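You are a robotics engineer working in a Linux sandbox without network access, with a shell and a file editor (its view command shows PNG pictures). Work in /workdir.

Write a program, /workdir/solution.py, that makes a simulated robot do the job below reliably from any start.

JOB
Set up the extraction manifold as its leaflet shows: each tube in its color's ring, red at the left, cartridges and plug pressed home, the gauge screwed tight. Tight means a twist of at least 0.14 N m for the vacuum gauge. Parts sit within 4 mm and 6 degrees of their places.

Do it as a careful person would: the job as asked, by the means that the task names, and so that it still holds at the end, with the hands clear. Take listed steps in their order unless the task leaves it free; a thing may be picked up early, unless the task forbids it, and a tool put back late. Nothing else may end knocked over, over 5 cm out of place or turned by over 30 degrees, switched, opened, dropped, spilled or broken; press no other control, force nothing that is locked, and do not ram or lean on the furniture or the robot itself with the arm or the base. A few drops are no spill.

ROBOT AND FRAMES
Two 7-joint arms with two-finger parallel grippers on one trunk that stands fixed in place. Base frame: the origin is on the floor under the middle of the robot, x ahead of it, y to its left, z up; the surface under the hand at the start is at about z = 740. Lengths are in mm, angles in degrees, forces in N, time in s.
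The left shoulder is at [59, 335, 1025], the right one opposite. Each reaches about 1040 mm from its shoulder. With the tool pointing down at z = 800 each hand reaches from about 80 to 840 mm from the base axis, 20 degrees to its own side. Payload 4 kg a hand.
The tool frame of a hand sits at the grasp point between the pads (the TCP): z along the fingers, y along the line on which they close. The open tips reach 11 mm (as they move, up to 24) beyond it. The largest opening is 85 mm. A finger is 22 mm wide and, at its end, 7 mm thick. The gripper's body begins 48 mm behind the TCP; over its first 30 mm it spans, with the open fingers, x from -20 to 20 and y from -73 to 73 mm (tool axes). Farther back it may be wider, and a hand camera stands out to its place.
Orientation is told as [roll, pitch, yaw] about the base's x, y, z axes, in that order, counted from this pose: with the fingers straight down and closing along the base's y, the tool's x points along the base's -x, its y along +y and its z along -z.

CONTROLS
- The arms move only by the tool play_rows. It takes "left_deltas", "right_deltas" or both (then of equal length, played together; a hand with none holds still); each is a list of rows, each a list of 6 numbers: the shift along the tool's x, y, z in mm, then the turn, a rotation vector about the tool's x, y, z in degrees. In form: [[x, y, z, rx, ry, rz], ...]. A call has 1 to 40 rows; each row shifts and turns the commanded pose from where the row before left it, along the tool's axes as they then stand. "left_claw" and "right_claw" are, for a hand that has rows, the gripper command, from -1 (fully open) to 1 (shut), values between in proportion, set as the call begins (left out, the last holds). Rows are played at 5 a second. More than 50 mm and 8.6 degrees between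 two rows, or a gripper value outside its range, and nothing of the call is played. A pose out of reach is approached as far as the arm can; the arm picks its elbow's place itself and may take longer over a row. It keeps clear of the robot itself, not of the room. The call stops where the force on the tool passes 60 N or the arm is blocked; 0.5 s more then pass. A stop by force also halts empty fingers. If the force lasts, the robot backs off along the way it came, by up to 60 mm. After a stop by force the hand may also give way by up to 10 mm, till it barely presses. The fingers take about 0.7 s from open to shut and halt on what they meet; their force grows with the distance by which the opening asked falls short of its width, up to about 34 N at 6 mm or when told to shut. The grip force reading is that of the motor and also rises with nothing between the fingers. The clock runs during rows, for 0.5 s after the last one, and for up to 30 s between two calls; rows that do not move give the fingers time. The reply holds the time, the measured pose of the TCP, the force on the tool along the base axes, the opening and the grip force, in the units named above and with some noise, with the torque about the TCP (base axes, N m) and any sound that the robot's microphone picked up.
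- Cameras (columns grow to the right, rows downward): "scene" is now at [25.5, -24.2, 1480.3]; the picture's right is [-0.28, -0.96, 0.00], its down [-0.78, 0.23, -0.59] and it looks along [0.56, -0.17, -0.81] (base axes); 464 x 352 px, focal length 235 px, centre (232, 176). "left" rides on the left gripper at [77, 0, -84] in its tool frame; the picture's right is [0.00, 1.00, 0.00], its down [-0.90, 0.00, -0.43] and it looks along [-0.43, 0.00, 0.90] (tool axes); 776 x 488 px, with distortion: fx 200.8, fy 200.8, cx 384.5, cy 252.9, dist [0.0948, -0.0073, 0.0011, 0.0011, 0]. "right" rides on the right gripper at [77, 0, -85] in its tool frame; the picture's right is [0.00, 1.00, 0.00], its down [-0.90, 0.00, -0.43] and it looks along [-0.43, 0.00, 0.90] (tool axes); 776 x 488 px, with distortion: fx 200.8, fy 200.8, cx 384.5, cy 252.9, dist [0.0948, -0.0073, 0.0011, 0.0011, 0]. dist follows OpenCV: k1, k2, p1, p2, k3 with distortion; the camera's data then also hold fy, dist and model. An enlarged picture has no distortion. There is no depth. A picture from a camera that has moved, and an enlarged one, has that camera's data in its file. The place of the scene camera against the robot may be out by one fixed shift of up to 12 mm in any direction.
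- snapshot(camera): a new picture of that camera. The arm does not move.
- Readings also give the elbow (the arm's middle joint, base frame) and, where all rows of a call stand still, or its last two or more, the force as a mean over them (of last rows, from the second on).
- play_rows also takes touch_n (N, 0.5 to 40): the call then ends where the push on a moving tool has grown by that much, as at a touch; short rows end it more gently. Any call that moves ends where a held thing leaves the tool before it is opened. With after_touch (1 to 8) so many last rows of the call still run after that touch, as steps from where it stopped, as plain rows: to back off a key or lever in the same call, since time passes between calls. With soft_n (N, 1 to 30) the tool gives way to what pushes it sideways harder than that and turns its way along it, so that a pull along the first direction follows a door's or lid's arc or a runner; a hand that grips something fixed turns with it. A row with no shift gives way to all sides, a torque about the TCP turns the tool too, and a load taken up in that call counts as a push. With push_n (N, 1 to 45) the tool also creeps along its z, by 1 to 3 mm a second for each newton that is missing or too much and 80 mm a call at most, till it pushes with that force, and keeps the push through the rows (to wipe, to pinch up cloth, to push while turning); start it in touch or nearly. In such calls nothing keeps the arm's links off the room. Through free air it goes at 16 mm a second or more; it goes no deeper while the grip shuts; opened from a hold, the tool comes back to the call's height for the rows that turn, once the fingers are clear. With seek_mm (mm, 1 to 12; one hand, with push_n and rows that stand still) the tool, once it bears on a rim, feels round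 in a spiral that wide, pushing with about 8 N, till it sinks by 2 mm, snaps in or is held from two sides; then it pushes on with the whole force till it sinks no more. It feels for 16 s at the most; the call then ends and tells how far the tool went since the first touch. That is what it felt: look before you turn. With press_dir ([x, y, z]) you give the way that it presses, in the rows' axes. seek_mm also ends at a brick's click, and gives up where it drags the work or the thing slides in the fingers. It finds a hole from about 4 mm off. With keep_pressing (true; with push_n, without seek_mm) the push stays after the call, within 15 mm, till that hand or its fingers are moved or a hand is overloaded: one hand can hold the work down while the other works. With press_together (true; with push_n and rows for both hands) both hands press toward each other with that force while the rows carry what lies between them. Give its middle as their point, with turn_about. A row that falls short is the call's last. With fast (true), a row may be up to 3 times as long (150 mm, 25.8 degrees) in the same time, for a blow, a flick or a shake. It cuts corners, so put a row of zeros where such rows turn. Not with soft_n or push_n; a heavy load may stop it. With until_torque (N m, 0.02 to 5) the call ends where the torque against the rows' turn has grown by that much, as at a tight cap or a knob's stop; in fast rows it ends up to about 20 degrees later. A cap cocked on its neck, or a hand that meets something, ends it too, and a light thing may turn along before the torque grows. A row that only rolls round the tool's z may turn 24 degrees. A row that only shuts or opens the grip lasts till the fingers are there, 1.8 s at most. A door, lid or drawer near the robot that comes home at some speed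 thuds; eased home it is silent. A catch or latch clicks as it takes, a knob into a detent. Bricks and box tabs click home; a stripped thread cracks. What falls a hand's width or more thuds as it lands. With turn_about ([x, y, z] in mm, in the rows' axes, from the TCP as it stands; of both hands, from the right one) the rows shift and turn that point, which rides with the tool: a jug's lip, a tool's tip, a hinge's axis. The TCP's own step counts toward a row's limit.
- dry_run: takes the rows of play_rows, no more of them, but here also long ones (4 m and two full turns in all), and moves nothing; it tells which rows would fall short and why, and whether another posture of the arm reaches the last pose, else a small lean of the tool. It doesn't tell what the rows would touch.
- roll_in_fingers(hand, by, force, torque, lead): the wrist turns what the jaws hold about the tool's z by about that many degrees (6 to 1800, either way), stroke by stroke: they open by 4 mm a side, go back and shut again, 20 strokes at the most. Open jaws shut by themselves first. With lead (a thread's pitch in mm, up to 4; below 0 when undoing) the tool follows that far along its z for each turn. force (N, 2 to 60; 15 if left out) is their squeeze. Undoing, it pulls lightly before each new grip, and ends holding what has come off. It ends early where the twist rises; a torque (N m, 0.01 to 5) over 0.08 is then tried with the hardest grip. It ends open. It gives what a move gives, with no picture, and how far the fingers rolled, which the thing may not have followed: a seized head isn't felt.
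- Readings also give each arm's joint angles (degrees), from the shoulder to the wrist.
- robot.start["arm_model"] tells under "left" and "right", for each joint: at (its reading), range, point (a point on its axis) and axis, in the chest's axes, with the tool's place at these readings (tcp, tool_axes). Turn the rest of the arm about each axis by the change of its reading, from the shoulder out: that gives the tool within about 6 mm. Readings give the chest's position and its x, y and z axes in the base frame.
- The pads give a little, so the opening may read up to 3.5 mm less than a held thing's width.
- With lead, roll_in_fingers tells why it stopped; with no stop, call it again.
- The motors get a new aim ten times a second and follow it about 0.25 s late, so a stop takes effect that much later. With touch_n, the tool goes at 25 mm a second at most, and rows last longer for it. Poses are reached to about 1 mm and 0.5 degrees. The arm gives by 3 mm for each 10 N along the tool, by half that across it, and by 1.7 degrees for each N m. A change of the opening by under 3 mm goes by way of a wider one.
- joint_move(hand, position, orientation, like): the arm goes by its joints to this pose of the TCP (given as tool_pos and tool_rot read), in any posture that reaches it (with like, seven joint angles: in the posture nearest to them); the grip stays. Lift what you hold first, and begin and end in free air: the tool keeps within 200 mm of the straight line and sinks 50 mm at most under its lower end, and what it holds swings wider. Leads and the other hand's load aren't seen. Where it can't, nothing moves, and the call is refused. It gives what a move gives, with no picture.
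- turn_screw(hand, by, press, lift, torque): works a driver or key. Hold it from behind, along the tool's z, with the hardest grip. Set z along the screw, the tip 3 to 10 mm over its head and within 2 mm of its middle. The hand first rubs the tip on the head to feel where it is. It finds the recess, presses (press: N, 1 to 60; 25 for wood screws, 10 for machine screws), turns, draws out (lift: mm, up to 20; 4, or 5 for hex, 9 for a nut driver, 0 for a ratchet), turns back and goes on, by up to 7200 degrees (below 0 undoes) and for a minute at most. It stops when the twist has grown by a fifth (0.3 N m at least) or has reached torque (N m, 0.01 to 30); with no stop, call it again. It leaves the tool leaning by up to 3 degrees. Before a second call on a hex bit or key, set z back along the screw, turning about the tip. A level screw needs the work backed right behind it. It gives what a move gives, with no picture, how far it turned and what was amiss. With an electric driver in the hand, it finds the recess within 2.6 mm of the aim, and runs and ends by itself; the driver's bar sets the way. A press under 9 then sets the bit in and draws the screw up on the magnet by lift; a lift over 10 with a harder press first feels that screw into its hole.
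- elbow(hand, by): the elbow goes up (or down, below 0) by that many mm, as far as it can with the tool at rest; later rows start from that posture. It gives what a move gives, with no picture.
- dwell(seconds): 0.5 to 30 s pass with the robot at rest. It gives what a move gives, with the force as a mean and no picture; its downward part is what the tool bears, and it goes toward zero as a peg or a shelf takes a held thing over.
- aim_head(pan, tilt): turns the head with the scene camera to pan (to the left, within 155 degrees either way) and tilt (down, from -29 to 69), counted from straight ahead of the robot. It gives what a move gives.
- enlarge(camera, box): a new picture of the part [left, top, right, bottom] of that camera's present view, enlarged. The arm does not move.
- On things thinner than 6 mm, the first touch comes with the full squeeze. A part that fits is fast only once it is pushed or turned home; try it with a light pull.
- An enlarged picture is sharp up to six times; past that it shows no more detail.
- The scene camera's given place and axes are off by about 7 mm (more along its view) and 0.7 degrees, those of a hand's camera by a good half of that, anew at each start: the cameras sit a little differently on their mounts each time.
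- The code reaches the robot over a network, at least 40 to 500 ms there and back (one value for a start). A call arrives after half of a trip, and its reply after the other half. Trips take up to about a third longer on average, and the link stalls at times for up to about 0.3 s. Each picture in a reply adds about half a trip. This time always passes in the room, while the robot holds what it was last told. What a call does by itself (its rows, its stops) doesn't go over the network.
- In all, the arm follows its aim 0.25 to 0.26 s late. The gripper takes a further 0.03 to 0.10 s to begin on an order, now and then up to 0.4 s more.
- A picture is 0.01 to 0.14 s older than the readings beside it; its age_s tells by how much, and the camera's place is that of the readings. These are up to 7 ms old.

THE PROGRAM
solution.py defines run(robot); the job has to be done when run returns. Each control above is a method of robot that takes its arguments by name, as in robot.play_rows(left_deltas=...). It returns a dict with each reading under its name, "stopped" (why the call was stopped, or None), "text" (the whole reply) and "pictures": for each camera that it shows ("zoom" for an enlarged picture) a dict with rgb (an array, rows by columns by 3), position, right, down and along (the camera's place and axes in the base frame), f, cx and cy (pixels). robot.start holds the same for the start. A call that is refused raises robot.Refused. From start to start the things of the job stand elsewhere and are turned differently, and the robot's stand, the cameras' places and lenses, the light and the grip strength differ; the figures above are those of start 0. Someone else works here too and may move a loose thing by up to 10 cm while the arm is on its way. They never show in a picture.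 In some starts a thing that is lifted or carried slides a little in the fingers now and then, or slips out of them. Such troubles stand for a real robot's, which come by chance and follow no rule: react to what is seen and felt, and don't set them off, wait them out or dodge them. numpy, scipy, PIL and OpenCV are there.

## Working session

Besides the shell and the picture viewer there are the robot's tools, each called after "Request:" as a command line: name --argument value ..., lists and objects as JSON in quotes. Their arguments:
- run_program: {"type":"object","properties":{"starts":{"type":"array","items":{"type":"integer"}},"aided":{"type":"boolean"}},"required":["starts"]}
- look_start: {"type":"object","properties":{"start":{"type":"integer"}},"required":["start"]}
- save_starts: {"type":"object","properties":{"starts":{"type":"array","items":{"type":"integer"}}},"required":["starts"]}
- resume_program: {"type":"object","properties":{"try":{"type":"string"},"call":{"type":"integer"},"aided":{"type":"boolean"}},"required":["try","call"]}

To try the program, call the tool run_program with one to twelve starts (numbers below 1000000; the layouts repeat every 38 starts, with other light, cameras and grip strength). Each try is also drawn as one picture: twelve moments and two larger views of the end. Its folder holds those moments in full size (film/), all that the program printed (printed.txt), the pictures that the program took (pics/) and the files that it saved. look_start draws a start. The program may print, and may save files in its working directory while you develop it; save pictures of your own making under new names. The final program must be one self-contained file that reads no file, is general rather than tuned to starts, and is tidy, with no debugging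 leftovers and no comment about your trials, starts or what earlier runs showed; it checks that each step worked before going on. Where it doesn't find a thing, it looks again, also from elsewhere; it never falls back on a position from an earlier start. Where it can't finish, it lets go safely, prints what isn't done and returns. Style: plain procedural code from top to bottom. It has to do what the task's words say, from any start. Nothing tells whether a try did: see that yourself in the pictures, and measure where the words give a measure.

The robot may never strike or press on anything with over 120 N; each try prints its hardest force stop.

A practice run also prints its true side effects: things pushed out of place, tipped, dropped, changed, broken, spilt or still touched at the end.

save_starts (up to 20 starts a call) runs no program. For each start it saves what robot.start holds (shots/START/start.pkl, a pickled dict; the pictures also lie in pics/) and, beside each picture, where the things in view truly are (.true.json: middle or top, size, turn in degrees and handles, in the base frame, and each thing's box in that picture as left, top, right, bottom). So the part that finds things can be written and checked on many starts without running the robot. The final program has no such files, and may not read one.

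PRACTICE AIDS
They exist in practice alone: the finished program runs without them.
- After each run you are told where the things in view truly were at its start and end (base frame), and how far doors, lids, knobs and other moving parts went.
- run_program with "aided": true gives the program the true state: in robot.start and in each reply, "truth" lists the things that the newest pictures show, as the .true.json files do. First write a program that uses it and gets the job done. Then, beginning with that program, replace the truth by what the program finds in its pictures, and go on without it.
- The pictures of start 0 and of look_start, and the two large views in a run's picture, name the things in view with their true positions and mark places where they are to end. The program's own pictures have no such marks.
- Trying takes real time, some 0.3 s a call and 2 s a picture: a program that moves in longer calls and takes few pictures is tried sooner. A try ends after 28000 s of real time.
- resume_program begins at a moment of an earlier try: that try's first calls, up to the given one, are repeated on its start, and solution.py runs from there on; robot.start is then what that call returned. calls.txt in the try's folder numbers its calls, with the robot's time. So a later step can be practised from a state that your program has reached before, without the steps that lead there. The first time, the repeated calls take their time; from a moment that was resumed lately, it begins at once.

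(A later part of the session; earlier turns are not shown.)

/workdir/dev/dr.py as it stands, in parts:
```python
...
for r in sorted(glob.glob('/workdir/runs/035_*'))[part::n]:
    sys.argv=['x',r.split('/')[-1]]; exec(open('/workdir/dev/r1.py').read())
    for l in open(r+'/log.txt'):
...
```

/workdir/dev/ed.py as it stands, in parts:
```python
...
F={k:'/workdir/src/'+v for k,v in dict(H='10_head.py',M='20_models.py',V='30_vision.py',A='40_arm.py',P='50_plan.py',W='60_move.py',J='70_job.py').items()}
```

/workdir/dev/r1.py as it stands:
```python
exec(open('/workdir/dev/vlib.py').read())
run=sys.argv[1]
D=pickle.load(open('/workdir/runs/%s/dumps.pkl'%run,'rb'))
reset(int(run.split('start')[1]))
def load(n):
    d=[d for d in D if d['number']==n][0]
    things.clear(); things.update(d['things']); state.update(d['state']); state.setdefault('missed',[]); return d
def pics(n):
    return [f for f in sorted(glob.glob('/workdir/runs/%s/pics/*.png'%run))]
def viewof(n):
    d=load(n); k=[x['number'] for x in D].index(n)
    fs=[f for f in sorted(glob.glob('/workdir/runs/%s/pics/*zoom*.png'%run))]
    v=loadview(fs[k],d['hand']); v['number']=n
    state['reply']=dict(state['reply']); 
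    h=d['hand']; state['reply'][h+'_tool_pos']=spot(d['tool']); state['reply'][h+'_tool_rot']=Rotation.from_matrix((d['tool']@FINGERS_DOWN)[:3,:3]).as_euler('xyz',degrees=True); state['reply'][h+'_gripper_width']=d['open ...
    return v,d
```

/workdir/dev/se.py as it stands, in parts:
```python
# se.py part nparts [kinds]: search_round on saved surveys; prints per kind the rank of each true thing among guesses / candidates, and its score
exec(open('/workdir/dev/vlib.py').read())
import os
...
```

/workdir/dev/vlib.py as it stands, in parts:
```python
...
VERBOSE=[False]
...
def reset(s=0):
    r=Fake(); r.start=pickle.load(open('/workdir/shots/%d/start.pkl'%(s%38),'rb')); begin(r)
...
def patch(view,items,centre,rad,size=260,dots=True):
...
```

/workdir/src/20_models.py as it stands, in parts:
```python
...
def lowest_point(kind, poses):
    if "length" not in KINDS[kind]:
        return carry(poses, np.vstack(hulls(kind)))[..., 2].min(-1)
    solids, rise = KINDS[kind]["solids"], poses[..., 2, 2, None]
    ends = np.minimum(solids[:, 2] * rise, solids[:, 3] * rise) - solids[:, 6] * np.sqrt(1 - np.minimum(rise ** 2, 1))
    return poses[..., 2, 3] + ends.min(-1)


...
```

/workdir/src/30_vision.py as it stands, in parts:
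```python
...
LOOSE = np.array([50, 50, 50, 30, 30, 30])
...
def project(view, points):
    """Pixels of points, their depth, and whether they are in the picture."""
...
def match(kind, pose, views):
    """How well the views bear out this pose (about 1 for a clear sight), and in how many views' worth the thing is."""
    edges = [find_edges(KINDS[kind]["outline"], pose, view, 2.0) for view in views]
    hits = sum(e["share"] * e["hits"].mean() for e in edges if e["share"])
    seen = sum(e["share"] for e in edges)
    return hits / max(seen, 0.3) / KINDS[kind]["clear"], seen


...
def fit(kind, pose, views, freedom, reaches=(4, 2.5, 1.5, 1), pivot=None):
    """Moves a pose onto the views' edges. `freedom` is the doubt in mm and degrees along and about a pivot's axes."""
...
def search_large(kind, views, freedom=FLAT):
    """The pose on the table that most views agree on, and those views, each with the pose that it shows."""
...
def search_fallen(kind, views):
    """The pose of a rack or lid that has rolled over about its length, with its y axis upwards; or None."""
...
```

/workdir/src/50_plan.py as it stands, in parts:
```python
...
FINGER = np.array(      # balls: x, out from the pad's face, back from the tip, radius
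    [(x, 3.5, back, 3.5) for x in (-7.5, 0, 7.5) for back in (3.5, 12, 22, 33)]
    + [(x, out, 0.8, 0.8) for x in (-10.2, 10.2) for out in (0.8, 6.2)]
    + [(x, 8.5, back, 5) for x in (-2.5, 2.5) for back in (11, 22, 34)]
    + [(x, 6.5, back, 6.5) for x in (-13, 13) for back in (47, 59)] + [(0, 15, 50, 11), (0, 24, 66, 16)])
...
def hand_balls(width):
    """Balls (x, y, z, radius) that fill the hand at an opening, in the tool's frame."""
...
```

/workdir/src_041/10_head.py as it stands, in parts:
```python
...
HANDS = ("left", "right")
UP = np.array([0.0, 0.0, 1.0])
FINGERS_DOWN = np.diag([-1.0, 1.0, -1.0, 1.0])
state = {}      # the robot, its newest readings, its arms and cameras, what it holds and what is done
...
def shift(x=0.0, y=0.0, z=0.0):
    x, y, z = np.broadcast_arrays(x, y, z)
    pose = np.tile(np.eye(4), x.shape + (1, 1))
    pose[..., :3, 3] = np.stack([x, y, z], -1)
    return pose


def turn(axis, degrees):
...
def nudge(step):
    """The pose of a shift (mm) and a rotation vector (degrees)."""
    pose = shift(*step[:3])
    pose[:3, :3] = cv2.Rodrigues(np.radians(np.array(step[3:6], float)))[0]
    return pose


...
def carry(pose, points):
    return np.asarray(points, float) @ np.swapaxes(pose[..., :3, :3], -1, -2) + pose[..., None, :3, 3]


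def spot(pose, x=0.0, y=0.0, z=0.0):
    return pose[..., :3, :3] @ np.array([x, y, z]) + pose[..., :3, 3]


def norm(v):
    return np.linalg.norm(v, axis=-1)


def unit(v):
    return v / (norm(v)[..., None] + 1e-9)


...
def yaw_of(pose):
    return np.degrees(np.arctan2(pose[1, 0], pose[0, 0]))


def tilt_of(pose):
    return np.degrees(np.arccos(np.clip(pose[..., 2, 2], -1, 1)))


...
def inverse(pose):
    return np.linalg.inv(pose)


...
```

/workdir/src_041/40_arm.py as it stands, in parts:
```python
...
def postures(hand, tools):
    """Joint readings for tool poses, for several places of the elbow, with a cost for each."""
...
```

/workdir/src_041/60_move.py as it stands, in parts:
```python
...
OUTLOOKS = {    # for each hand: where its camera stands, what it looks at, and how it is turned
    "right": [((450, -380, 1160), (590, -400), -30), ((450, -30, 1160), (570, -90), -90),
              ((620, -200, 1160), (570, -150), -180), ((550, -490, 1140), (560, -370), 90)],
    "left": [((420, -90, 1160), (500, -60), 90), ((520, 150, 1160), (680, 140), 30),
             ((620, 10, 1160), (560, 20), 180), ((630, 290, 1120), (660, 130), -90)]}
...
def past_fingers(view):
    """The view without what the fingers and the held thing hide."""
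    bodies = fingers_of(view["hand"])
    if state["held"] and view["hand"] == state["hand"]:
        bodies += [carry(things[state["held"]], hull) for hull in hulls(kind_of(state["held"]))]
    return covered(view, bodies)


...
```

```bash
cd /workdir && sed -n '189,202p;227,236p;261,269p;294,303p;328,332p;368,400p' runs/046_start238/log.txt | cut -c1-230
```

```text
[164 362] PICK blue tube left cost 2.3 w 16.0 tilt 10 part [613.8 172.1 745.5] pitch -10
[164 362] route 0
[165 365] route 0
[170 371] track blue tube [[1.38, 1.0]] [-0.2 -1.3  0. ] 170
[172 377] at blue tube [-0.2 -1.   0.2 -0.2 -0.  -0. ] [0.1 0.5 1. ] opening 28.0
[173 378] grip 15.9 34.2 [-0.6  0.1 -0.3]
[174 380] put cost 1.2
[174 380] route 0
[177 387] route 0
[178 390] side view 0.93 [ 425.  -343.4  995.1] tilt 58
[180 390] held held blue tube [[1.29, 1.0], [0.79, 0.48]] [20 -5  3  8 22 28 19 15  4  2] 5 [ 2.3  0.3 -3.4 -0.3 -1.2  0.1] 179
[180 390] track rack [[1.06, 0.49], [0.79, 0.55]] [ 0.5 -0.2  0.2] 179
[183 400]   ! [] stopped in row 19 (left hand): the force on the tool changed by as much as was asked; the commanded pose now l
[183 400] lowered 3.8 off [0.  0.5] [-0.4  0.9  0.8] True
[211 439] SETBACK the blue tube does not go in
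[211 439] put cost 1.4
[211 439] route 0
[212 441] route 0
[215 444] route 0
[216 447] side view 0.98 [ 420.  -341.3  995.4] tilt 58
[218 447] held held blue tube [[1.05, 1.0], [0.79, 0.5]] [24  4  6  8 11 24  8 13  0  3] 0 [-0.2 -0.1 -0.1  0.1 -0.2 -0. ] 217
[218 447] track rack [[1.01, 0.45], [0.84, 0.58]] [-1.7  1.1  0.3] 217
[221 457]   ! [] stopped in row 19 (left hand): the force on the tool changed by as much as was asked; the commanded pose now l
[221 457] lowered 3.7 off [0.3 0.3] [0.3 0.2 0.2] True
[249 496] SETBACK the blue tube does not go in
[249 496] put cost 1.6
[249 496] route 0
[251 499] route 0
[252 502] side view 0.93 [ 489.7 -340.9  994.9] tilt 58
[254 502] held held blue tube [[1.11, 1.0], [0.63, 0.5]] [22  1  0  3  8 19 13  9  4  3] 0 [ 0.6  0.1 -1.2  0.  -0.  -0. ] 253
[254 502] track rack [[0.38, 0.46], [0.98, 0.55]] [-0.4 -0.3  0.1] 253
[257 509]   ! [] stopped in row 8 (left hand): the force on the tool changed by as much as was asked; the commanded pose now li
[257 509] lowered 44.0 off [ 0.1 -0.5] [ 0.1  0.4 -0.3] True
[285 549] SETBACK the blue tube does not go in
[285 549] put cost 2.8
[285 549] route 0
[286 556] route 0
[289 561] route 0
[290 566] side view 0.73 [ 710.6  -36.6 1027.5] tilt 47
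[292 566] held held blue tube [[0.94, 1.0], [0.62, 0.47]] [17  2  6  8 18  7  7  2 -4  3] 4 [ 1.9 -0.  -1.6  0.9 -1.9 -0.2] 291
[292 566] track holder [[0.94, 0.73], [1.07, 0.82]] [0.3 0.2 0.2] 291
[295 575]   ! [] stopped in row 15 (left hand): the force on the tool changed by as much as was asked; the commanded pose now l
[295 575] lowered 9.2 off [0.3 1.3] [-0.4  0.2  0.6] True
[321 608] SETBACK something is in the way of the blue tube
[321 608] route 0
[323 614] route 0
[326 621] route 0
[329 633] route 0
  blue tube [ 406.7  497.7 1006.3] 7 120 
  cartridge 1 [663.4 132.3 744.7] 4 18 
  cartridge 2 [620.3 126.1 744.5] 3 -5 
  cartridge 3 [489.5  70.3 753.9] 94 -46 
  cartridge 4 [720.5  59.9 747.8] 87 -156 
  plug [786.7 -11.2 740.4] 0 0 
  gauge [762.6 171.2 745. ] 0 0 
  yellow tube [ 520.1 -119.1  758.1] 0 -19
[333 640] put cost 2.8
[333 640] route 0
[334 648] route 0
[336 653] route 0
[337 657] side view 0.91 [ 689.8 -121.2 1003.5] tilt 72
[339 657] held held blue tube [[1.36, 1.0], [0.72, 0.5]] [24  2 -3 12 13 28 11 12  0  5] 5 [-2.  -0.1  2.6 -0.4  1.4  0. ] 338
[339 657] track holder [[0.8, 0.51], [1.04, 0.81]] [1.4 0.1 0.2] 338
[342 666]   ! [] stopped in row 16 (left hand): the force on the tool changed by as much as was asked; the commanded pose now l
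[342 666] lowered 3.9 off [ 1.1 -0.2] [0.4 0.8 1. ] True
[345 670] PICK blue tube left cost 2.7 w 16.0 tilt 0 part [576.7 118.  745.3] pitch 0
[345 670] route 0
[346 674] route 0
[351 678] track blue tube [[1.33, 1.0]] [-0.2 -0.5  0. ] 351
[353 684] at blue tube [ 0.4  0.5 -0.3 -0.1 -0.   0.2] [ 0.2 -0.7 -0.7] opening 28.0
[354 685] grip 15.4 33.5 [-0.5 -0.4 -0.4]
[355 687] put cost 1.7
[355 687] route 0
[358 692] route 0
[360 696] side view 0.92 [ 506.4 -313.6 1078.8] tilt 60
[362 696] held held blue tube [[0.81, 1.0], [0.81, 0.57]] [21 -3  6  8  9 22  9  8  2  4] 0 [-0.5  0.1  0.4  0.7  0.1  0. ] 361
[362 696] track rack [[1.07, 0.49], [0.59, 0.53]] [-0.2 -0.1  0.1] 361
[365 706]   ! [] stopped in row 22 (left hand): the force on the tool changed by as much as was asked; the commanded pose now l
[365 706] lowered -0.3 off [ 1.  -0.1] [0.2 0.8 1.5] True
[369 710] confirm blue tube 1.04 1.00 [ 0.6  0.1 -0.1  0.4  0.2 -0. ] 369
[369 710] PICK lid right cost 1.4 w 26.0 tilt 0 part [ 710.6 -119.4  740.1] pitch 0
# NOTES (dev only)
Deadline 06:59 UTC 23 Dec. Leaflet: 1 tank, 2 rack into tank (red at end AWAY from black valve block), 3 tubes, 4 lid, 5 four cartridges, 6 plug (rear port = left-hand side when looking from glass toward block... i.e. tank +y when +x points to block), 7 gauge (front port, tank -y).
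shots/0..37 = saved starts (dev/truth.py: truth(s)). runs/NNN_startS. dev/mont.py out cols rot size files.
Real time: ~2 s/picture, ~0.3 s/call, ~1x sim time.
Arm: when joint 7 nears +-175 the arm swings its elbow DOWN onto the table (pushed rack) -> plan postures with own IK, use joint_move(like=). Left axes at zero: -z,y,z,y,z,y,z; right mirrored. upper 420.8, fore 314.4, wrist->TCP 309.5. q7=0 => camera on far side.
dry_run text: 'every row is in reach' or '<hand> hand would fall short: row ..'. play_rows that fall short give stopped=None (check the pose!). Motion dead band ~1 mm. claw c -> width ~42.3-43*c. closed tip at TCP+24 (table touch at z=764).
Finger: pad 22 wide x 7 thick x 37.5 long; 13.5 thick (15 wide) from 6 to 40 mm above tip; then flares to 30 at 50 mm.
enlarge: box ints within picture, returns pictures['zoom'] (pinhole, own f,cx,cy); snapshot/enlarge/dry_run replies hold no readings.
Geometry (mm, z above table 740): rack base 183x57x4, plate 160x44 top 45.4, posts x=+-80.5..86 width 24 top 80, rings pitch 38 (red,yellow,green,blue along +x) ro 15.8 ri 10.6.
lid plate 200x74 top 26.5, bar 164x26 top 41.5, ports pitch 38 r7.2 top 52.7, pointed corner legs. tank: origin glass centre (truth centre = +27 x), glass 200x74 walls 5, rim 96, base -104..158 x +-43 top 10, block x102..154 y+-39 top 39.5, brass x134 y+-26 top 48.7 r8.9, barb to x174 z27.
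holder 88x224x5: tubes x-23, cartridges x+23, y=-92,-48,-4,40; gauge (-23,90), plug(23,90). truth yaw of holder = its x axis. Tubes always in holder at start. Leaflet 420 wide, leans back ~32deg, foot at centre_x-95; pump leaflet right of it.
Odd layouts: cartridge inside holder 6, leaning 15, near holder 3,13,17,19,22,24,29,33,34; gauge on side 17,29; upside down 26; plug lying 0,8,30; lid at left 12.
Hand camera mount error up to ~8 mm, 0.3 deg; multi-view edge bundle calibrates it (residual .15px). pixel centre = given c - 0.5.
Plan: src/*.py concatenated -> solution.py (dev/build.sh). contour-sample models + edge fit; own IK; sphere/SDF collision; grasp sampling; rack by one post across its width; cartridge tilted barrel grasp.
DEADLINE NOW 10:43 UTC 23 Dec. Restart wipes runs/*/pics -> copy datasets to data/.
Commanded pose persists between calls (track it; stiction +-0.8 mm). Vertical tool reach: ~700 mm horizontal from shoulder (57,+-334) -> tilted grips needed. joint_move may be Refused.
Exp (dev/xlib.py, x1, x2; start 7): rack by post (tip 22 below post top) works, 1.1 N, seats at z=14. tube bottom seats z=18. lid origin seats z=77 (1.9 N), port top 131.
cartridge: flange grip works, first contact 2 mm in port, 'heard: snap' at ~10 N, seated bottom z=120.5; flange slides at ~17 N with 20 N grip.
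```

```bash
cd /workdir && export OMP_NUM_THREADS=1 OPENBLAS_NUM_THREADS=1; sed -n '199,206p;257,264p' runs/046_start228/log.txt | cut -c1-200; cat > /tmp/t1.py <<'E'
import sys; sys.argv=['x','046_start228']
exec(open('/workdir/dev/r1.py').read())
ims=[]
ns=[d['number'] for d in D if 178<d['number']<=201]; print(ns)
for n in ns:
    v,d=viewof(n); ims.append(patch(v,[],(749,-128,776),130,320,False))
out=np.vstack([np.hstack(ims[k:k+3]) for k in range(0,9,3)])
Image.fromarray(out).save('/tmp/m.png')
E
python /tmp/t1.py
```

```text
[178 366] SETBACK the lid has slipped out of the fingers
[178 366] route 0
[180 370] route 0
[183 382] route 0
[185 385] route 0
[187 389] route 0
[188 392] route 0
[190 394] route 0
[201 425] SETBACK the lid is not where it was
[201 425] route 0
[204 430] route 0
[207 442] route 0
[209 445] route 0
[211 449] route 0
[212 451] route 0
[214 457] route 0
[180, 183, 185, 187, 190, 192, 194, 196, 201]
```

View /tmp/m.png

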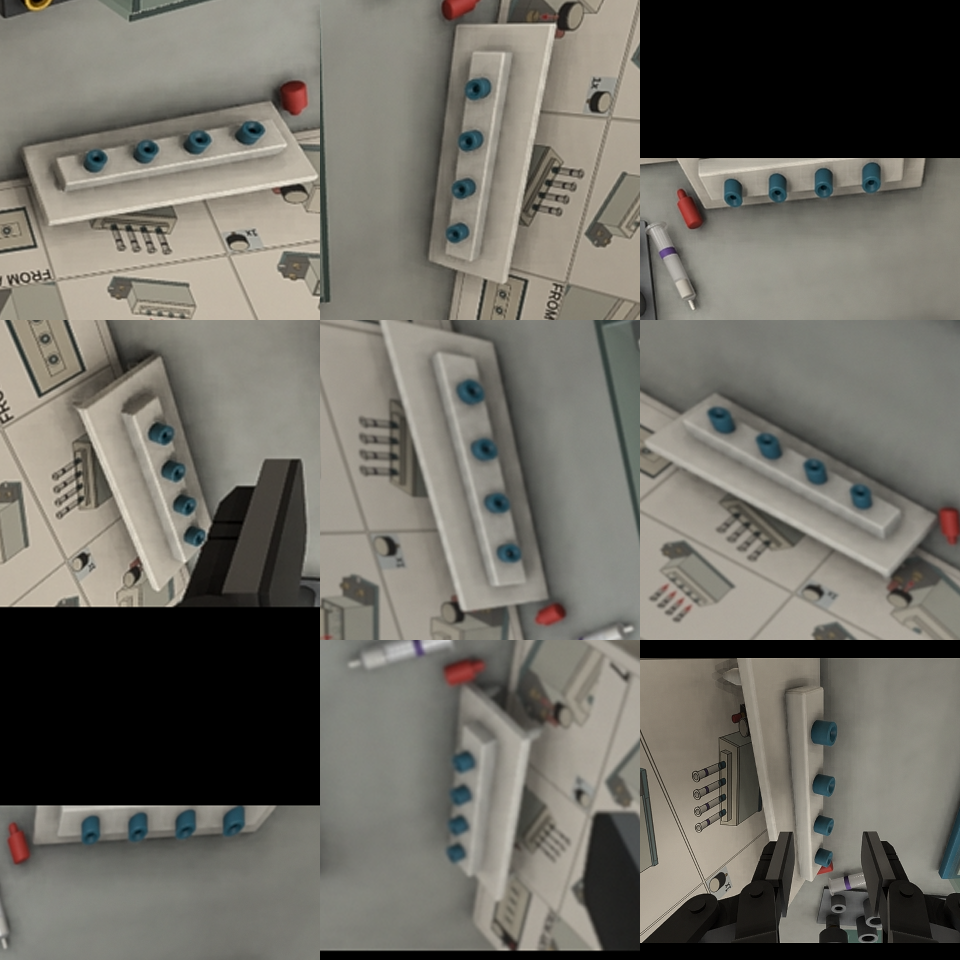

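```bash
cd /workdir && export OMP_NUM_THREADS=1 OPENBLAS_NUM_THREADS=1; grep -n "refresh lid" runs/046_start228/log.txt | head; grep -h "refresh lid\|refresh rack" runs/046_start*/log.txt | python -c "
import sys,re,ast
import numpy as np
a={'lid':[],'rack':[]}
for l in sys.stdin:
    m=re.search(r'refresh (\w+) (.*)',l); v=ast.literal_eval(m.group(2))
    if v: a[m.group(1)].append(max(x[0] for x in v))
for k in a: print(k,np.histogram(a[k],np.arange(0,1.5,.1))[0])
"; cat > /tmp/t2.py <<'E'
import sys; sys.argv=['x','046_start228']
exec(open('/workdir/dev/r1.py').read())
vs=[]
for n in (180,183,185,187,190,192,194,196):
    v,d=viewof(n); vs.append(past_fingers(v))
VERBOSE[0]=True
e=search_large('lid',vs)[0]; print(spot(e),yaw_of(e))
for roll in (0,-25,25,-50,50):
    g=e@shift(z=49)@turn('x',roll)@shift(z=-49)
    for reaches in ((4,2.5,1.5,1),(8,6,4,2.5,1.5,1)):
        p=fit('lid',g,vs,LOOSE,reaches); print(roll,spot(p),tilt_of(p),match('lid',p,vs), lowest_point('lid',p))
p=search_fallen('fallen lid',vs); print(p)
E
python /tmp/t2.py
```

```text
17:[18 41] refresh lid [[1.02, 8.0], [1.03, 8.0]]
122:[117 253] refresh lid [[1.01, 7.53], [1.01, 7.53]]
215:[196 412] refresh lid [[0.49, 7.39]]
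273:[220 474] refresh lid [[0.5, 7.41], [0.51, 7.41], [0.5, 7.41]]
333:[247 538] refresh lid [[0.51, 7.4], [0.51, 7.38], [0.51, 7.4]]
393:[274 602] refresh lid [[0.5, 7.41], [0.5, 7.4], [0.5, 7.41]]
453:[302 667] refresh lid [[0.49, 7.42], [0.5, 7.41], [0.49, 7.42]]
513:[330 730] refresh lid [[0.51, 7.38], [0.51, 7.37], [0.51, 7.38]]
573:[358 795] refresh lid [[0.51, 7.36], [0.51, 7.36], [0.51, 7.36]]
633:[386 861] refresh lid [[0.51, 7.4], [0.51, 7.39], [0.51, 7.4]]
lid [ 1  0  0  0  1  7  0  0  0 18 86 11  0  0]
rack [ 0  0  0  0  0  0  0  0  4 52 18  0  0  0]
[ 727.82 -128.83  740.  ] 92.33831698340724
0 [ 729.16 -128.4   739.22] 1.1011309897305628 (np.float64(0.5088409661751907), np.float64(7.4185463659147866)) 737.3744307953913
0 [ 731.14 -128.97  736.31] 0.15652510927946658 (np.float64(0.5305809825742585), np.float64(7.400845864661655)) 736.1126313507642
-25 [ 773.02 -127.09  763.86] 63.35667199815708 (np.float64(0.910397117957805), np.float64(7.342105263157895)) 735.0067000872299
-25 [ 773.41 -127.1   765.35] 64.7404599026806 (np.float64(0.9802025582230602), np.float64(7.342105263157895)) 736.2577126707346
25 [ 709.47 -129.81  743.2 ] 24.656598317463814 (np.float64(0.5125757405657017), np.float64(7.526315789473684)) 729.3836523258649
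25 [ 712.68 -129.84  740.9 ] 21.618355494699262 (np.float64(0.5257608604923231), np.float64(7.482456140350878)) 728.7236377967887
-50 [ 773.41 -127.09  765.35] 64.74154967947254 (np.float64(0.980188714706244), np.float64(7.342105263157895)) 736.2512771453377
-50 [ 773.41 -127.1   765.36] 64.74873349654662 (np.float64(0.9801964873676666), np.float64(7.342105263157895)) 736.2634624641448
50 [ 692.79 -130.88  753.83] 49.61196955241063 (np.float64(0.39028558020759574), np.float64(7.683673469387755)) 728.3504131197876
50 [ 697.27 -130.4   749.3 ] 42.57642726605355 (np.float64(0.41893399923195007), np.float64(7.7272727272727275)) 727.296973535516
search fallen lid [(0.47, [777.0, -97.0, 784.0], 123), (0.44, [777.0, -91.0, 783.0], 123), (0.43, [778.0, -146.0, 784.0], 123), (0.41, [566.0, -101.0, 760.0], 54)]
None
```

```bash
cd /workdir && export OMP_NUM_THREADS=1 OPENBLAS_NUM_THREADS=1; grep -n -E "SETBACK|DROP|survey|search yellow|PICK" runs/046_start240/log.txt | cut -c1-250 | tail -32 | head -24; cat > /tmp/t1.py <<'E'
import sys; sys.argv=['x','046_start240']
exec(open('/workdir/dev/r1.py').read())
print([d['number'] for d in D])
for d in D[-40:]:
    v,d=viewof(d['number']); v=past_fingers(v); px,dep,ins=project(v,np.array([346,527,748.]))
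    print(d['number'],d['hand'],spot(v['camera']).round(),px.round(),round(float(dep)),ins, v['hidden'].shape)
E
python /tmp/t1.py
```

```text
149:[99 238] SETBACK the yellow tube is not where it was
186:[117 282] search yellow tube [(0.65, [441.0, -105.0, 783.0]), (0.65, [422.0, -136.0, 787.0]), (0.64, [421.0, -140.0, 789.0]), (0.64, [410.0, -126.0, 780.0]), (0.62, [456.0, -103.0, 780.0]), (0.61, [413.0, -145.0, 788.0])]
187:[117 282] survey 0 missing ['yellow tube'] 
239:[136 334] search yellow tube [(0.65, [441.0, -105.0, 783.0]), (0.63, [410.0, -125.0, 780.0]), (0.62, [440.0, -106.0, 788.0]), (0.61, [413.0, -145.0, 788.0]), (0.6, [448.0, -108.0, 783.0]), (0.59, [438.0, -99.0, 782.0])]
240:[136 334] survey 1 missing ['yellow tube'] 
255:[136 334] SETBACK the yellow tube is not in sight
293:[155 388] search yellow tube [(0.68, [406.0, -139.0, 780.0]), (0.66, [418.0, -142.0, 779.0]), (0.65, [411.0, -127.0, 779.0]), (0.65, [443.0, -107.0, 782.0]), (0.64, [413.0, -145.0, 787.0]), (0.63, [440.0, -102.0, 783.0])]
294:[155 388] survey 0 missing ['yellow tube'] 
346:[175 439] search yellow tube [(0.66, [411.0, -127.0, 780.0]), (0.65, [413.0, -145.0, 787.0]), (0.64, [443.0, -107.0, 782.0]), (0.62, [407.0, -127.0, 780.0]), (0.62, [449.0, -109.0, 784.0]), (0.62, [456.0, -105.0, 780.0])]
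347:[175 439] survey 1 missing ['yellow tube'] 
362:[175 439] SETBACK the yellow tube is not in sight
400:[194 493] search yellow tube [(0.64, [409.0, -123.0, 786.0]), (0.64, [412.0, -145.0, 787.0]), (0.64, [407.0, -127.0, 780.0]), (0.63, [451.0, -107.0, 781.0]), (0.63, [441.0, -107.0, 789.0]), (0.63, [443.0, -108.0, 791.0])]
401:[194 493] survey 0 missing [] 
417:[194 493] PICK yellow tube left cost 11.3 w 16.0 tilt 56 part [ 419.5 -147.8  813.7] pitch 60
422:[204 523] SETBACK the fingers did not get hold of the yellow tube
459:[223 572] search yellow tube [(0.67, [456.0, -103.0, 780.0]), (0.65, [440.0, -103.0, 784.0]), (0.65, [454.0, -104.0, 780.0]), (0.64, [456.0, -105.0, 781.0]), (0.64, [416.0, -140.0, 779.0]), (0.64, [415.0, -125.0, 782.0])]
460:[223 572] survey 0 missing ['yellow tube'] 
512:[243 621] search yellow tube [(0.66, [441.0, -105.0, 783.0]), (0.64, [455.0, -104.0, 780.0]), (0.64, [443.0, -108.0, 784.0]), (0.62, [415.0, -125.0, 782.0]), (0.62, [456.0, -104.0, 780.0]), (0.62, [407.0, -127.0, 779.0])]
513:[243 621] survey 1 missing ['yellow tube'] 
528:[243 621] SETBACK the yellow tube is not in sight
566:[262 676] search yellow tube [(0.67, [442.0, -105.0, 784.0]), (0.67, [419.0, -141.0, 781.0]), (0.66, [418.0, -139.0, 780.0]), (0.65, [416.0, -124.0, 787.0]), (0.64, [419.0, -138.0, 780.0]), (0.64, [438.0, -97.0, 788.0])]
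567:[262 676] survey 0 missing [] 
583:[262 676] SETBACK no grip reaches the yellow tube
621:[281 741] search yellow tube [(0.66, [417.0, -139.0, 780.0]), (0.65, [441.0, -105.0, 783.0]), (0.64, [419.0, -139.0, 780.0]), (0.64, [415.0, -141.0, 779.0]), (0.64, [416.0, -140.0, 779.0]), (0.63, [447.0, -88.0, 786.0])]
[3, 5, 7, 9, 12, 14, 16, 18, 23, 32, 33, 40, 46, 55, 56, 63, 69, 79, 81, 83, 85, 88, 90, 92, 94, 99, 102, 104, 106, 108, 111, 113, 115, 117, 120, 123, 125, 127, 130, 132, 134, 136, 139, 142, 144, 146, 149, 151, 153, 155, 159, 162, 164, 166, 169, 171, 173, 175, 178, 181, 183, 185, 188, 190, 192, 194, 198, 207, 209, 211, 213, 216, 219, 221, 223, 226, 228, 230, 232, 236, 239, 241, 243, 246, 248, 250, 252, 255, 258, 260, 262, 265, 267, 269, 271, 274, 277, 279, 281, 284, 286, 288, 290, 294, 297, 299, 301, 304, 306, 308, 310, 313, 316, 318, 320, 325]
228 left [ 506.  213. 1130.] [1103. -107.] 210 False (487, 776)
230 left [ 570.   37. 1130.] [ 57. 403.] 496 True (487, 776)
232 left [ 610.  350. 1090.] [-808. -599.] 111 False (487, 776)
236 right [ 410. -478. 1129.] [ 379681. -111004.] 1 False (487, 776)
239 right [ 403.  -36. 1130.] [-1500. -6177.] 37 False (487, 776)
241 right [ 574. -224. 1129.] [-179.  425.] 474 False (487, 776)
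243 right [ 499. -580. 1109.] [515. 892.] 649 False (487, 776)
246 left [ 420.  -90. 1160.] [485. 617.] 597 False (487, 776)
248 left [ 520.  150. 1160.] [1040.  127.] 279 False (487, 776)
250 left [ 620.   10. 1160.] [ 15. 396.] 507 True (487, 776)
252 left [ 629.  290. 1121.] [ -665. -1061.] 109 False (487, 776)
255 right [ 450. -380. 1159.] [2124. -571.] 187 False (487, 776)
258 right [ 450.  -30. 1160.] [ -426. -2302.] 93 False (487, 776)
260 right [ 620. -200. 1159.] [-36. 379.] 577 False (487, 776)
262 right [ 550. -490. 1139.] [479. 598.] 903 False (487, 776)
265 left [ 420.  -90. 1160.] [485. 618.] 597 False (487, 776)
267 left [ 521.  150. 1161.] [1034.  133.] 282 False (487, 776)
269 left [ 620.    9. 1160.] [ 15. 395.] 507 True (487, 776)
271 left [ 630.  290. 1120.] [ -662. -1053.] 110 False (487, 776)
274 right [ 451. -379. 1158.] [2186. -608.] 180 False (487, 776)
277 right [ 451.  -30. 1159.] [ -418. -2262.] 95 False (487, 776)
279 right [ 620. -200. 1159.] [-40. 379.] 574 False (487, 776)
281 right [ 550. -490. 1139.] [481. 600.] 901 False (487, 776)
284 left [ 352.  -87. 1130.] [462. 623.] 580 False (487, 776)
286 left [ 506.  213. 1130.] [1103. -111.] 208 False (487, 776)
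288 left [ 570.   37. 1130.] [ 58. 403.] 496 True (487, 776)
290 left [ 610.  350. 1090.] [-790. -586.] 113 False (487, 776)
294 right [ 409. -479. 1129.] [ 381586. -110246.] 1 False (487, 776)
297 right [ 403.  -36. 1130.] [-1575. -6301.] 37 False (487, 776)
299 right [ 572. -224. 1129.] [-182.  425.] 472 False (487, 776)
301 right [ 500. -580. 1108.] [515. 893.] 650 False (487, 776)
304 left [ 420.  -91. 1160.] [486. 615.] 598 False (487, 776)
306 left [ 521.  150. 1160.] [1038.  130.] 280 False (487, 776)
308 left [ 620.   10. 1160.] [ 16. 396.] 508 True (487, 776)
310 left [ 631.  290. 1120.] [ -654. -1038.] 111 False (487, 776)
313 right [ 450. -380. 1159.] [2112. -564.] 188 False (487, 776)
316 right [ 450.  -30. 1159.] [ -426. -2274.] 94 False (487, 776)
318 right [ 620. -200. 1159.] [-41. 381.] 574 False (487, 776)
320 right [ 550. -490. 1140.] [482. 600.] 900 False (487, 776)
325 left [ 405. -180.  962.] [ 607. 1150.] 456 False (487, 776)
```

View /workdir/runs/046_start240/film.png

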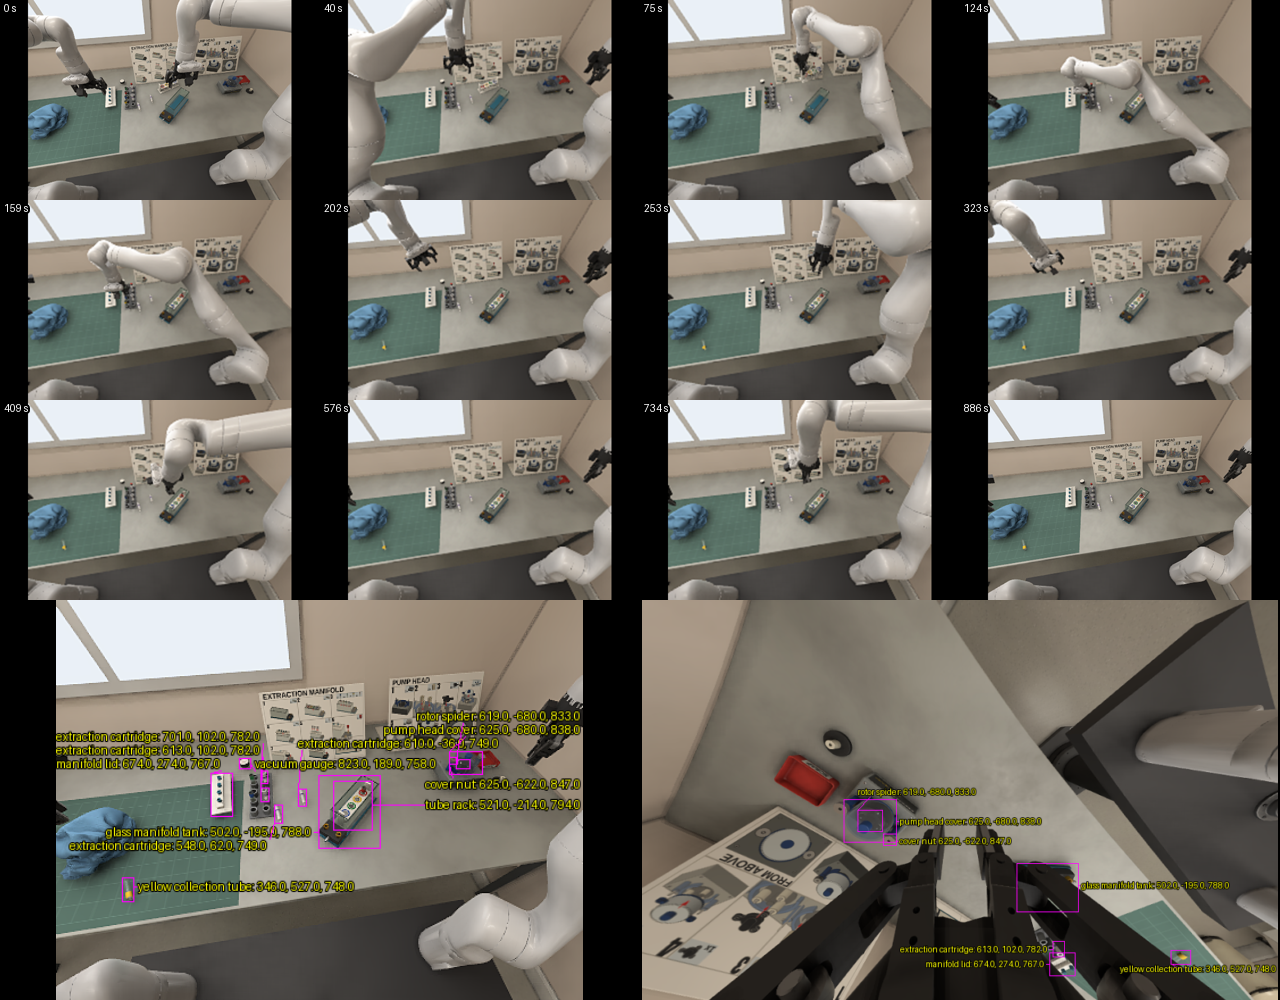

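```bash
cd /workdir && export OMP_NUM_THREADS=1 OPENBLAS_NUM_THREADS=1; cat dev/ed.py; cat dev/se.py; cat > /tmp/t3.py <<'E'
exec(open('/workdir/dev/vlib.py').read())
reset(0)
X,Y=np.meshgrid(np.arange(240,821,40),np.arange(540,-701,-40),indexing='ij'); P=np.c_[X.ravel(),Y.ravel(),np.full(X.size,750.)]
def fake(hand,eye,target,yaw):
    sight = unit(np.subtract(target, eye))
    camera = nudge(np.r_[eye, Rotation.align_vectors([sight], [-UP])[0].as_rotvec(degrees=True)])
    turns = np.array([0, -20, 20, -50, 50, -90, 90])
    poses = camera @ turn("z", yaw + turns) @ FINGERS_DOWN @ turn("y", 8) @ shift(-77, 0, 85)
    q,c=postures(hand,poses); c=c.min(1)+np.abs(turns)/8
    if not np.isfinite(c.min()): return None,np.inf,None
    tool=poses[c.argmin()]; lens,cam=state['lens'][hand]; C=tool@cam
    local=carry(inverse(C),[target])[0]; radius=1.05*norm(np.subtract(target,eye))
    half=np.clip(lens['f']*radius/local[2],70,250)*np.array([1,.63])
    centre=np.clip(local[:2]/local[2]*lens['f']+(lens['cx'],lens['cy']),half,np.array(lens['rgb'].shape[1::-1])-half)
    L=carry(inverse(C),P); px=L[:,:2]/np.maximum(L[:,2:],1)*lens['f']+(lens['cx'],lens['cy'])
    ins=(np.abs(px-centre)<half-12).all(1)&(L[:,2]>30)&(norm(L)<620)
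    b=hand_balls(40.)[:2*len(FINGER)]; F=carry(inverse(cam),b[:,:3]); fp=F[:,:2]/F[:,2:]*lens['f']+(lens['cx'],lens['cy'])
    ins&=~((px[:,1]>fp[:,1].min()-8)&(np.abs(px[:,0]-lens['cx'])<70))
    return ins,c.min(),turns[c.argmin()]
def show(c):
    for row in c.reshape(X.shape)[::-1]: print(''.join(str(min(k,9)) for k in row))
    print()
base=sum(fake(h,np.array(e),np.array((*t,760.)),y)[0] for h in HANDS for e,t,y in OUTLOOKS[h]); show(base)
two=0
for h in HANDS:
    for e,t,y in OUTLOOKS[h]:
        out=np.r_[np.subtract(t,(560,-70)),0]; ee=e+0.3*out-np.array([50,0,30]); tt=(*t,760)+0.7*out
        print(h,ee.round(),tt.round(),y); two=two+fake(h,ee,tt,y)[0]
show(base+two)
rng=np.random.default_rng(1); C={h:[] for h in HANDS}
for h in HANDS:
    s=1 if h=='left' else -1
    while len(C[h])<500:
        e=np.array([rng.integers(36,63)*10,s*rng.integers(0,58)*10,1140.]); t=np.r_[e[:2]+rng.integers(-11,12,2)*10,760]; y=rng.integers(-6,6)*30
        ins,c,tn=fake(h,e,t,y)
        if c<2 and tn==0: C[h].append((ins,e,t,y,c))
pick={h:[C[h][k] for k in range(4)] for h in HANDS}
def val(c): return np.minimum(c,3).sum()+2*(c>=2).sum()
for it in range(4):
    for h in HANDS:
        for k in range(4):
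            rest=base+sum(p[0].astype(int) for g in HANDS for j,p in enumerate(pick[g]) if (g,j)!=(h,k))
            pick[h][k]=max(C[h],key=lambda p:val(rest+p[0])-3*p[4])
for h in HANDS:
    for p in sorted(pick[h],key=lambda p:p[3]): print(h,p[1],p[2],p[3],round(p[4],1))
show(base+sum(p[0].astype(int) for g in HANDS for p in pick[g]))
E
python /tmp/t3.py
```

```text
def sub(f, a, b, n=1):
    f=F.get(f,f); s=open(f).read(); assert s.count(a)>=1, (f,a); assert n!=1 or s.count(a)==1, (f,a,s.count(a)); open(f,'w').write(s.replace(a,b))
def between(f, start, end, new):
    f=F.get(f,f); s=open(f).read(); i=s.index(start); j=s.index(end,i) if end else len(s); open(f,'w').write(s[:i]+new+s[j:])
F={k:'/workdir/src/'+v for k,v in dict(H='10_head.py',M='20_models.py',V='30_vision.py',A='40_arm.py',P='50_plan.py',W='60_move.py',J='70_job.py').items()}
# se.py part nparts [kinds]: search_round on saved surveys; prints per kind the rank of each true thing among guesses / candidates, and its score
exec(open('/workdir/dev/vlib.py').read())
import os
NAMES={'gauge':'vacuum gauge','plug':'vent plug','cartridge':'extraction cartridge',**{c+' tube':c+' collection tube' for c in RING_COLOURS}}
def surveys(part=0,n=1):
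    for r in sorted(glob.glob('/workdir/data/surv/*'))[part::n]:
        D=pickle.load(open(r+'/d.pkl','rb')); reset(int(r.split('start')[1])); d=D[-1]
        state['mount']=d['state']['mount']; things.update({k:v for k,v in d['things'].items() if k in LARGE+('leaflet',)})
        V=[]
        for k,x in enumerate(D[:8]):
            h=x['hand']; state['reply']=dict(state['reply']); state['reply'][h+'_tool_pos']=spot(x['tool']); state['reply'][h+'_tool_rot']=Rotation.from_matrix((x['tool']@FINGERS_DOWN)[:3,:3]).as_euler('xyz',degrees=True)
            V.append(past_fingers(loadview(r+'/%d.png'%k,h)))
        T={(t['name'],tuple(t['centre'])):t for x in D[:8] for t in x['truth'] or [] if 'centre' in t}
        yield os.path.basename(r),V,list(T.values())
def centre(kind,p): return spot(p,z=KINDS[kind]['length']/2)
if __name__=='__main__' and sys.argv[0].endswith('se.py'):
  kinds=sys.argv[3].split(',') if len(sys.argv)>3 else ['gauge','plug','cartridge','red tube','yellow tube']
  rg=resting_guesses
  for name,V,T in surveys(int(sys.argv[1]),int(sys.argv[2])):
    line=name[2:3]+name[-3:]
    for kind in kinds:
        G=[]
        def resting_guesses(k,v):
            g=rg(k,v); G.extend([(-k,*x[1:]) for k,x in enumerate(g)]); return g
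        t=time.time(); found=search_round(kind,V); t=time.time()-t; G.sort(key=lambda g:-g[0])
        line+=' | %s %.1fs'%(kind[:3],t)
        true=[x for x in T if x['name']==NAMES[kind]]
        for x in true:
            rank=[-g[0] for k,g in enumerate(G) if norm(centre(kind,g[1])-x['centre'])<14 and abs(tilt_of(g[1])-x['tilt'])<20]
            hit=[k for k,p in enumerate(found) if norm(centre(kind,p)-x['centre'])<5 and abs(tilt_of(p)-x['tilt'])<12]
            line+=' %s:%s'%(rank[1] if rank[1:] else '-', '%.2f'%match(kind,found[hit[0]],V)[0] if hit else 'MISS')
        ghosts=[p for p in found if all(norm(centre(kind,p)-x['centre'])>25 for x in true)]
        if ghosts: line+=' ghost%.2f'%match(kind,ghosts[0],V)[0]
    print(line,flush=True)
01110022223444445555432222110000
11111122444555566655432222210000
11111234555666776677743333221001
11112234444666776677743333221111
11112234444666776676644333221111
11122234444666776566644333321111
11122234444666665566644433321111
00222233444665554566544433321111
00022233444455555456544433331111
00011223433455555555344433331111
00001122233455555555434533332111
00001111222343344344334323332110
00000111223343333344334222231000
00000011111343333344333222110000
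00000001111122122344222111000000

left [ 352.  -87. 1130.] [458. -53. 760.] 90
left [ 506.  213. 1130.] [764. 287. 760.] 30
left [ 570.   37. 1130.] [560.  83. 760.] 180
left [ 610.  350. 1090.] [730. 270. 760.] -90
right [ 409. -479. 1130.] [ 611. -631.  760.] -30
right [ 403.  -36. 1130.] [ 577. -104.  760.] -90
right [ 573. -224. 1130.] [ 577. -206.  760.] -180
right [ 500. -580. 1110.] [ 560. -580.  760.] 90
12232244445877778777664444332222
22244344677999999988775444432222
22244567999999999999976666543223
22345568889999999999975556543333
22345567778999999999876556553333
23345567787999999999866556653333
23345567677999999999856656653333
12445555677999998999855556654333
01243455777899999899855545664333
01122335766899999999655545564333
00112233455788888888655855554333
00112222233566667677555545554322
00011222234466656677545444342111
00011122122454455565443333221110
00000001122233233465332222110000

left [ 570.  330. 1140.] [560. 440. 760.] -90 0.0
left [ 510.  370. 1140.] [500. 380. 760.] -90 0.0
left [ 530.  380. 1140.] [530. 400. 760.] -60 0.0
left [ 360.  290. 1140.] [280. 280. 760.] 30 0.0
right [ 610. -340. 1140.] [ 720. -450.  760.] -30 0.0
right [ 390. -440. 1140.] [ 300. -460.  760.] 30 0.1
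right [ 570. -470. 1140.] [ 580. -570.  760.] 90 0.0
right [ 570. -470. 1140.] [ 580. -570.  760.] 90 0.0
34443355434444445666545555443333
44444444655555566766545555543333
44444556766666776788856666554334
44445555555666776688854446554454
44445565444776776676755446555555
44455565455776776566655446765555
44455567555777665566644546765555
33555565655876554566544436765555
33355565666666655456544435775555
33344556655676655555346666665555
43334566555676665666437866665444
34345555544565465455447656665443
34444555656566654455447555564333
33444455544566655455446555443333
33344445544333343455335444333333
```

```bash
cd /workdir && export OMP_NUM_THREADS=1 OPENBLAS_NUM_THREADS=1; python - <<'E'
s=open('/tmp/t3.py').read()
s=s.replace("def val(c): return np.minimum(c,3).sum()+2*(c>=2).sum()","W=(np.abs(P[:,1]-30)<330)&(P[:,0]>300)\ndef val(c): return np.minimum(c,3).sum()+2*(c>=2).sum()+1.2*np.sqrt(c[W]).sum()").replace("rng.integers(0,58)*10","rng.integers(-5,52)*10").replace("len(C[h])<500","len(C[h])<900").replace("show(base)\n","\n").replace("show(base+two)","")
open('/tmp/t4.py','w').write(s)
E
python /tmp/t4.py | tail -25
```

```text
right [ 500. -580. 1110.] [ 560. -580.  760.] 90
left [ 490.  120. 1140.] [500. 130. 760.] -180 0.1
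left [ 480.  170. 1140.] [580. 170. 760.] -180 0.1
left [ 480.  270. 1140.] [500. 250. 760.] -150 0.1
left [ 470.  430. 1140.] [500. 380. 760.] -90 0.1
right [ 540.  -90. 1140.] [610. -10. 760.] -180 0.1
right [ 520.    0. 1140.] [540. 110. 760.] -90 0.0
right [ 480. -430. 1140.] [ 520. -500.  760.] 90 0.0
right [ 480. -430. 1140.] [ 520. -500.  760.] 90 0.0
13332366667988778876654444332222
33333566899999999977764444432222
33333679999999999899975555443223
33445799999999999999975555443333
33447899999999999998755555443333
33467899999999999998755555543333
35567899999999999999755655543333
34667899999999998999655655543333
34467899999999999899655655553333
44456889987899988898555655553333
44445777776678999888645755554333
44445766754566787566656545554332
33333664445554555455456444453222
33333453333554555455465444332222
23333443333333244455344333222222
```

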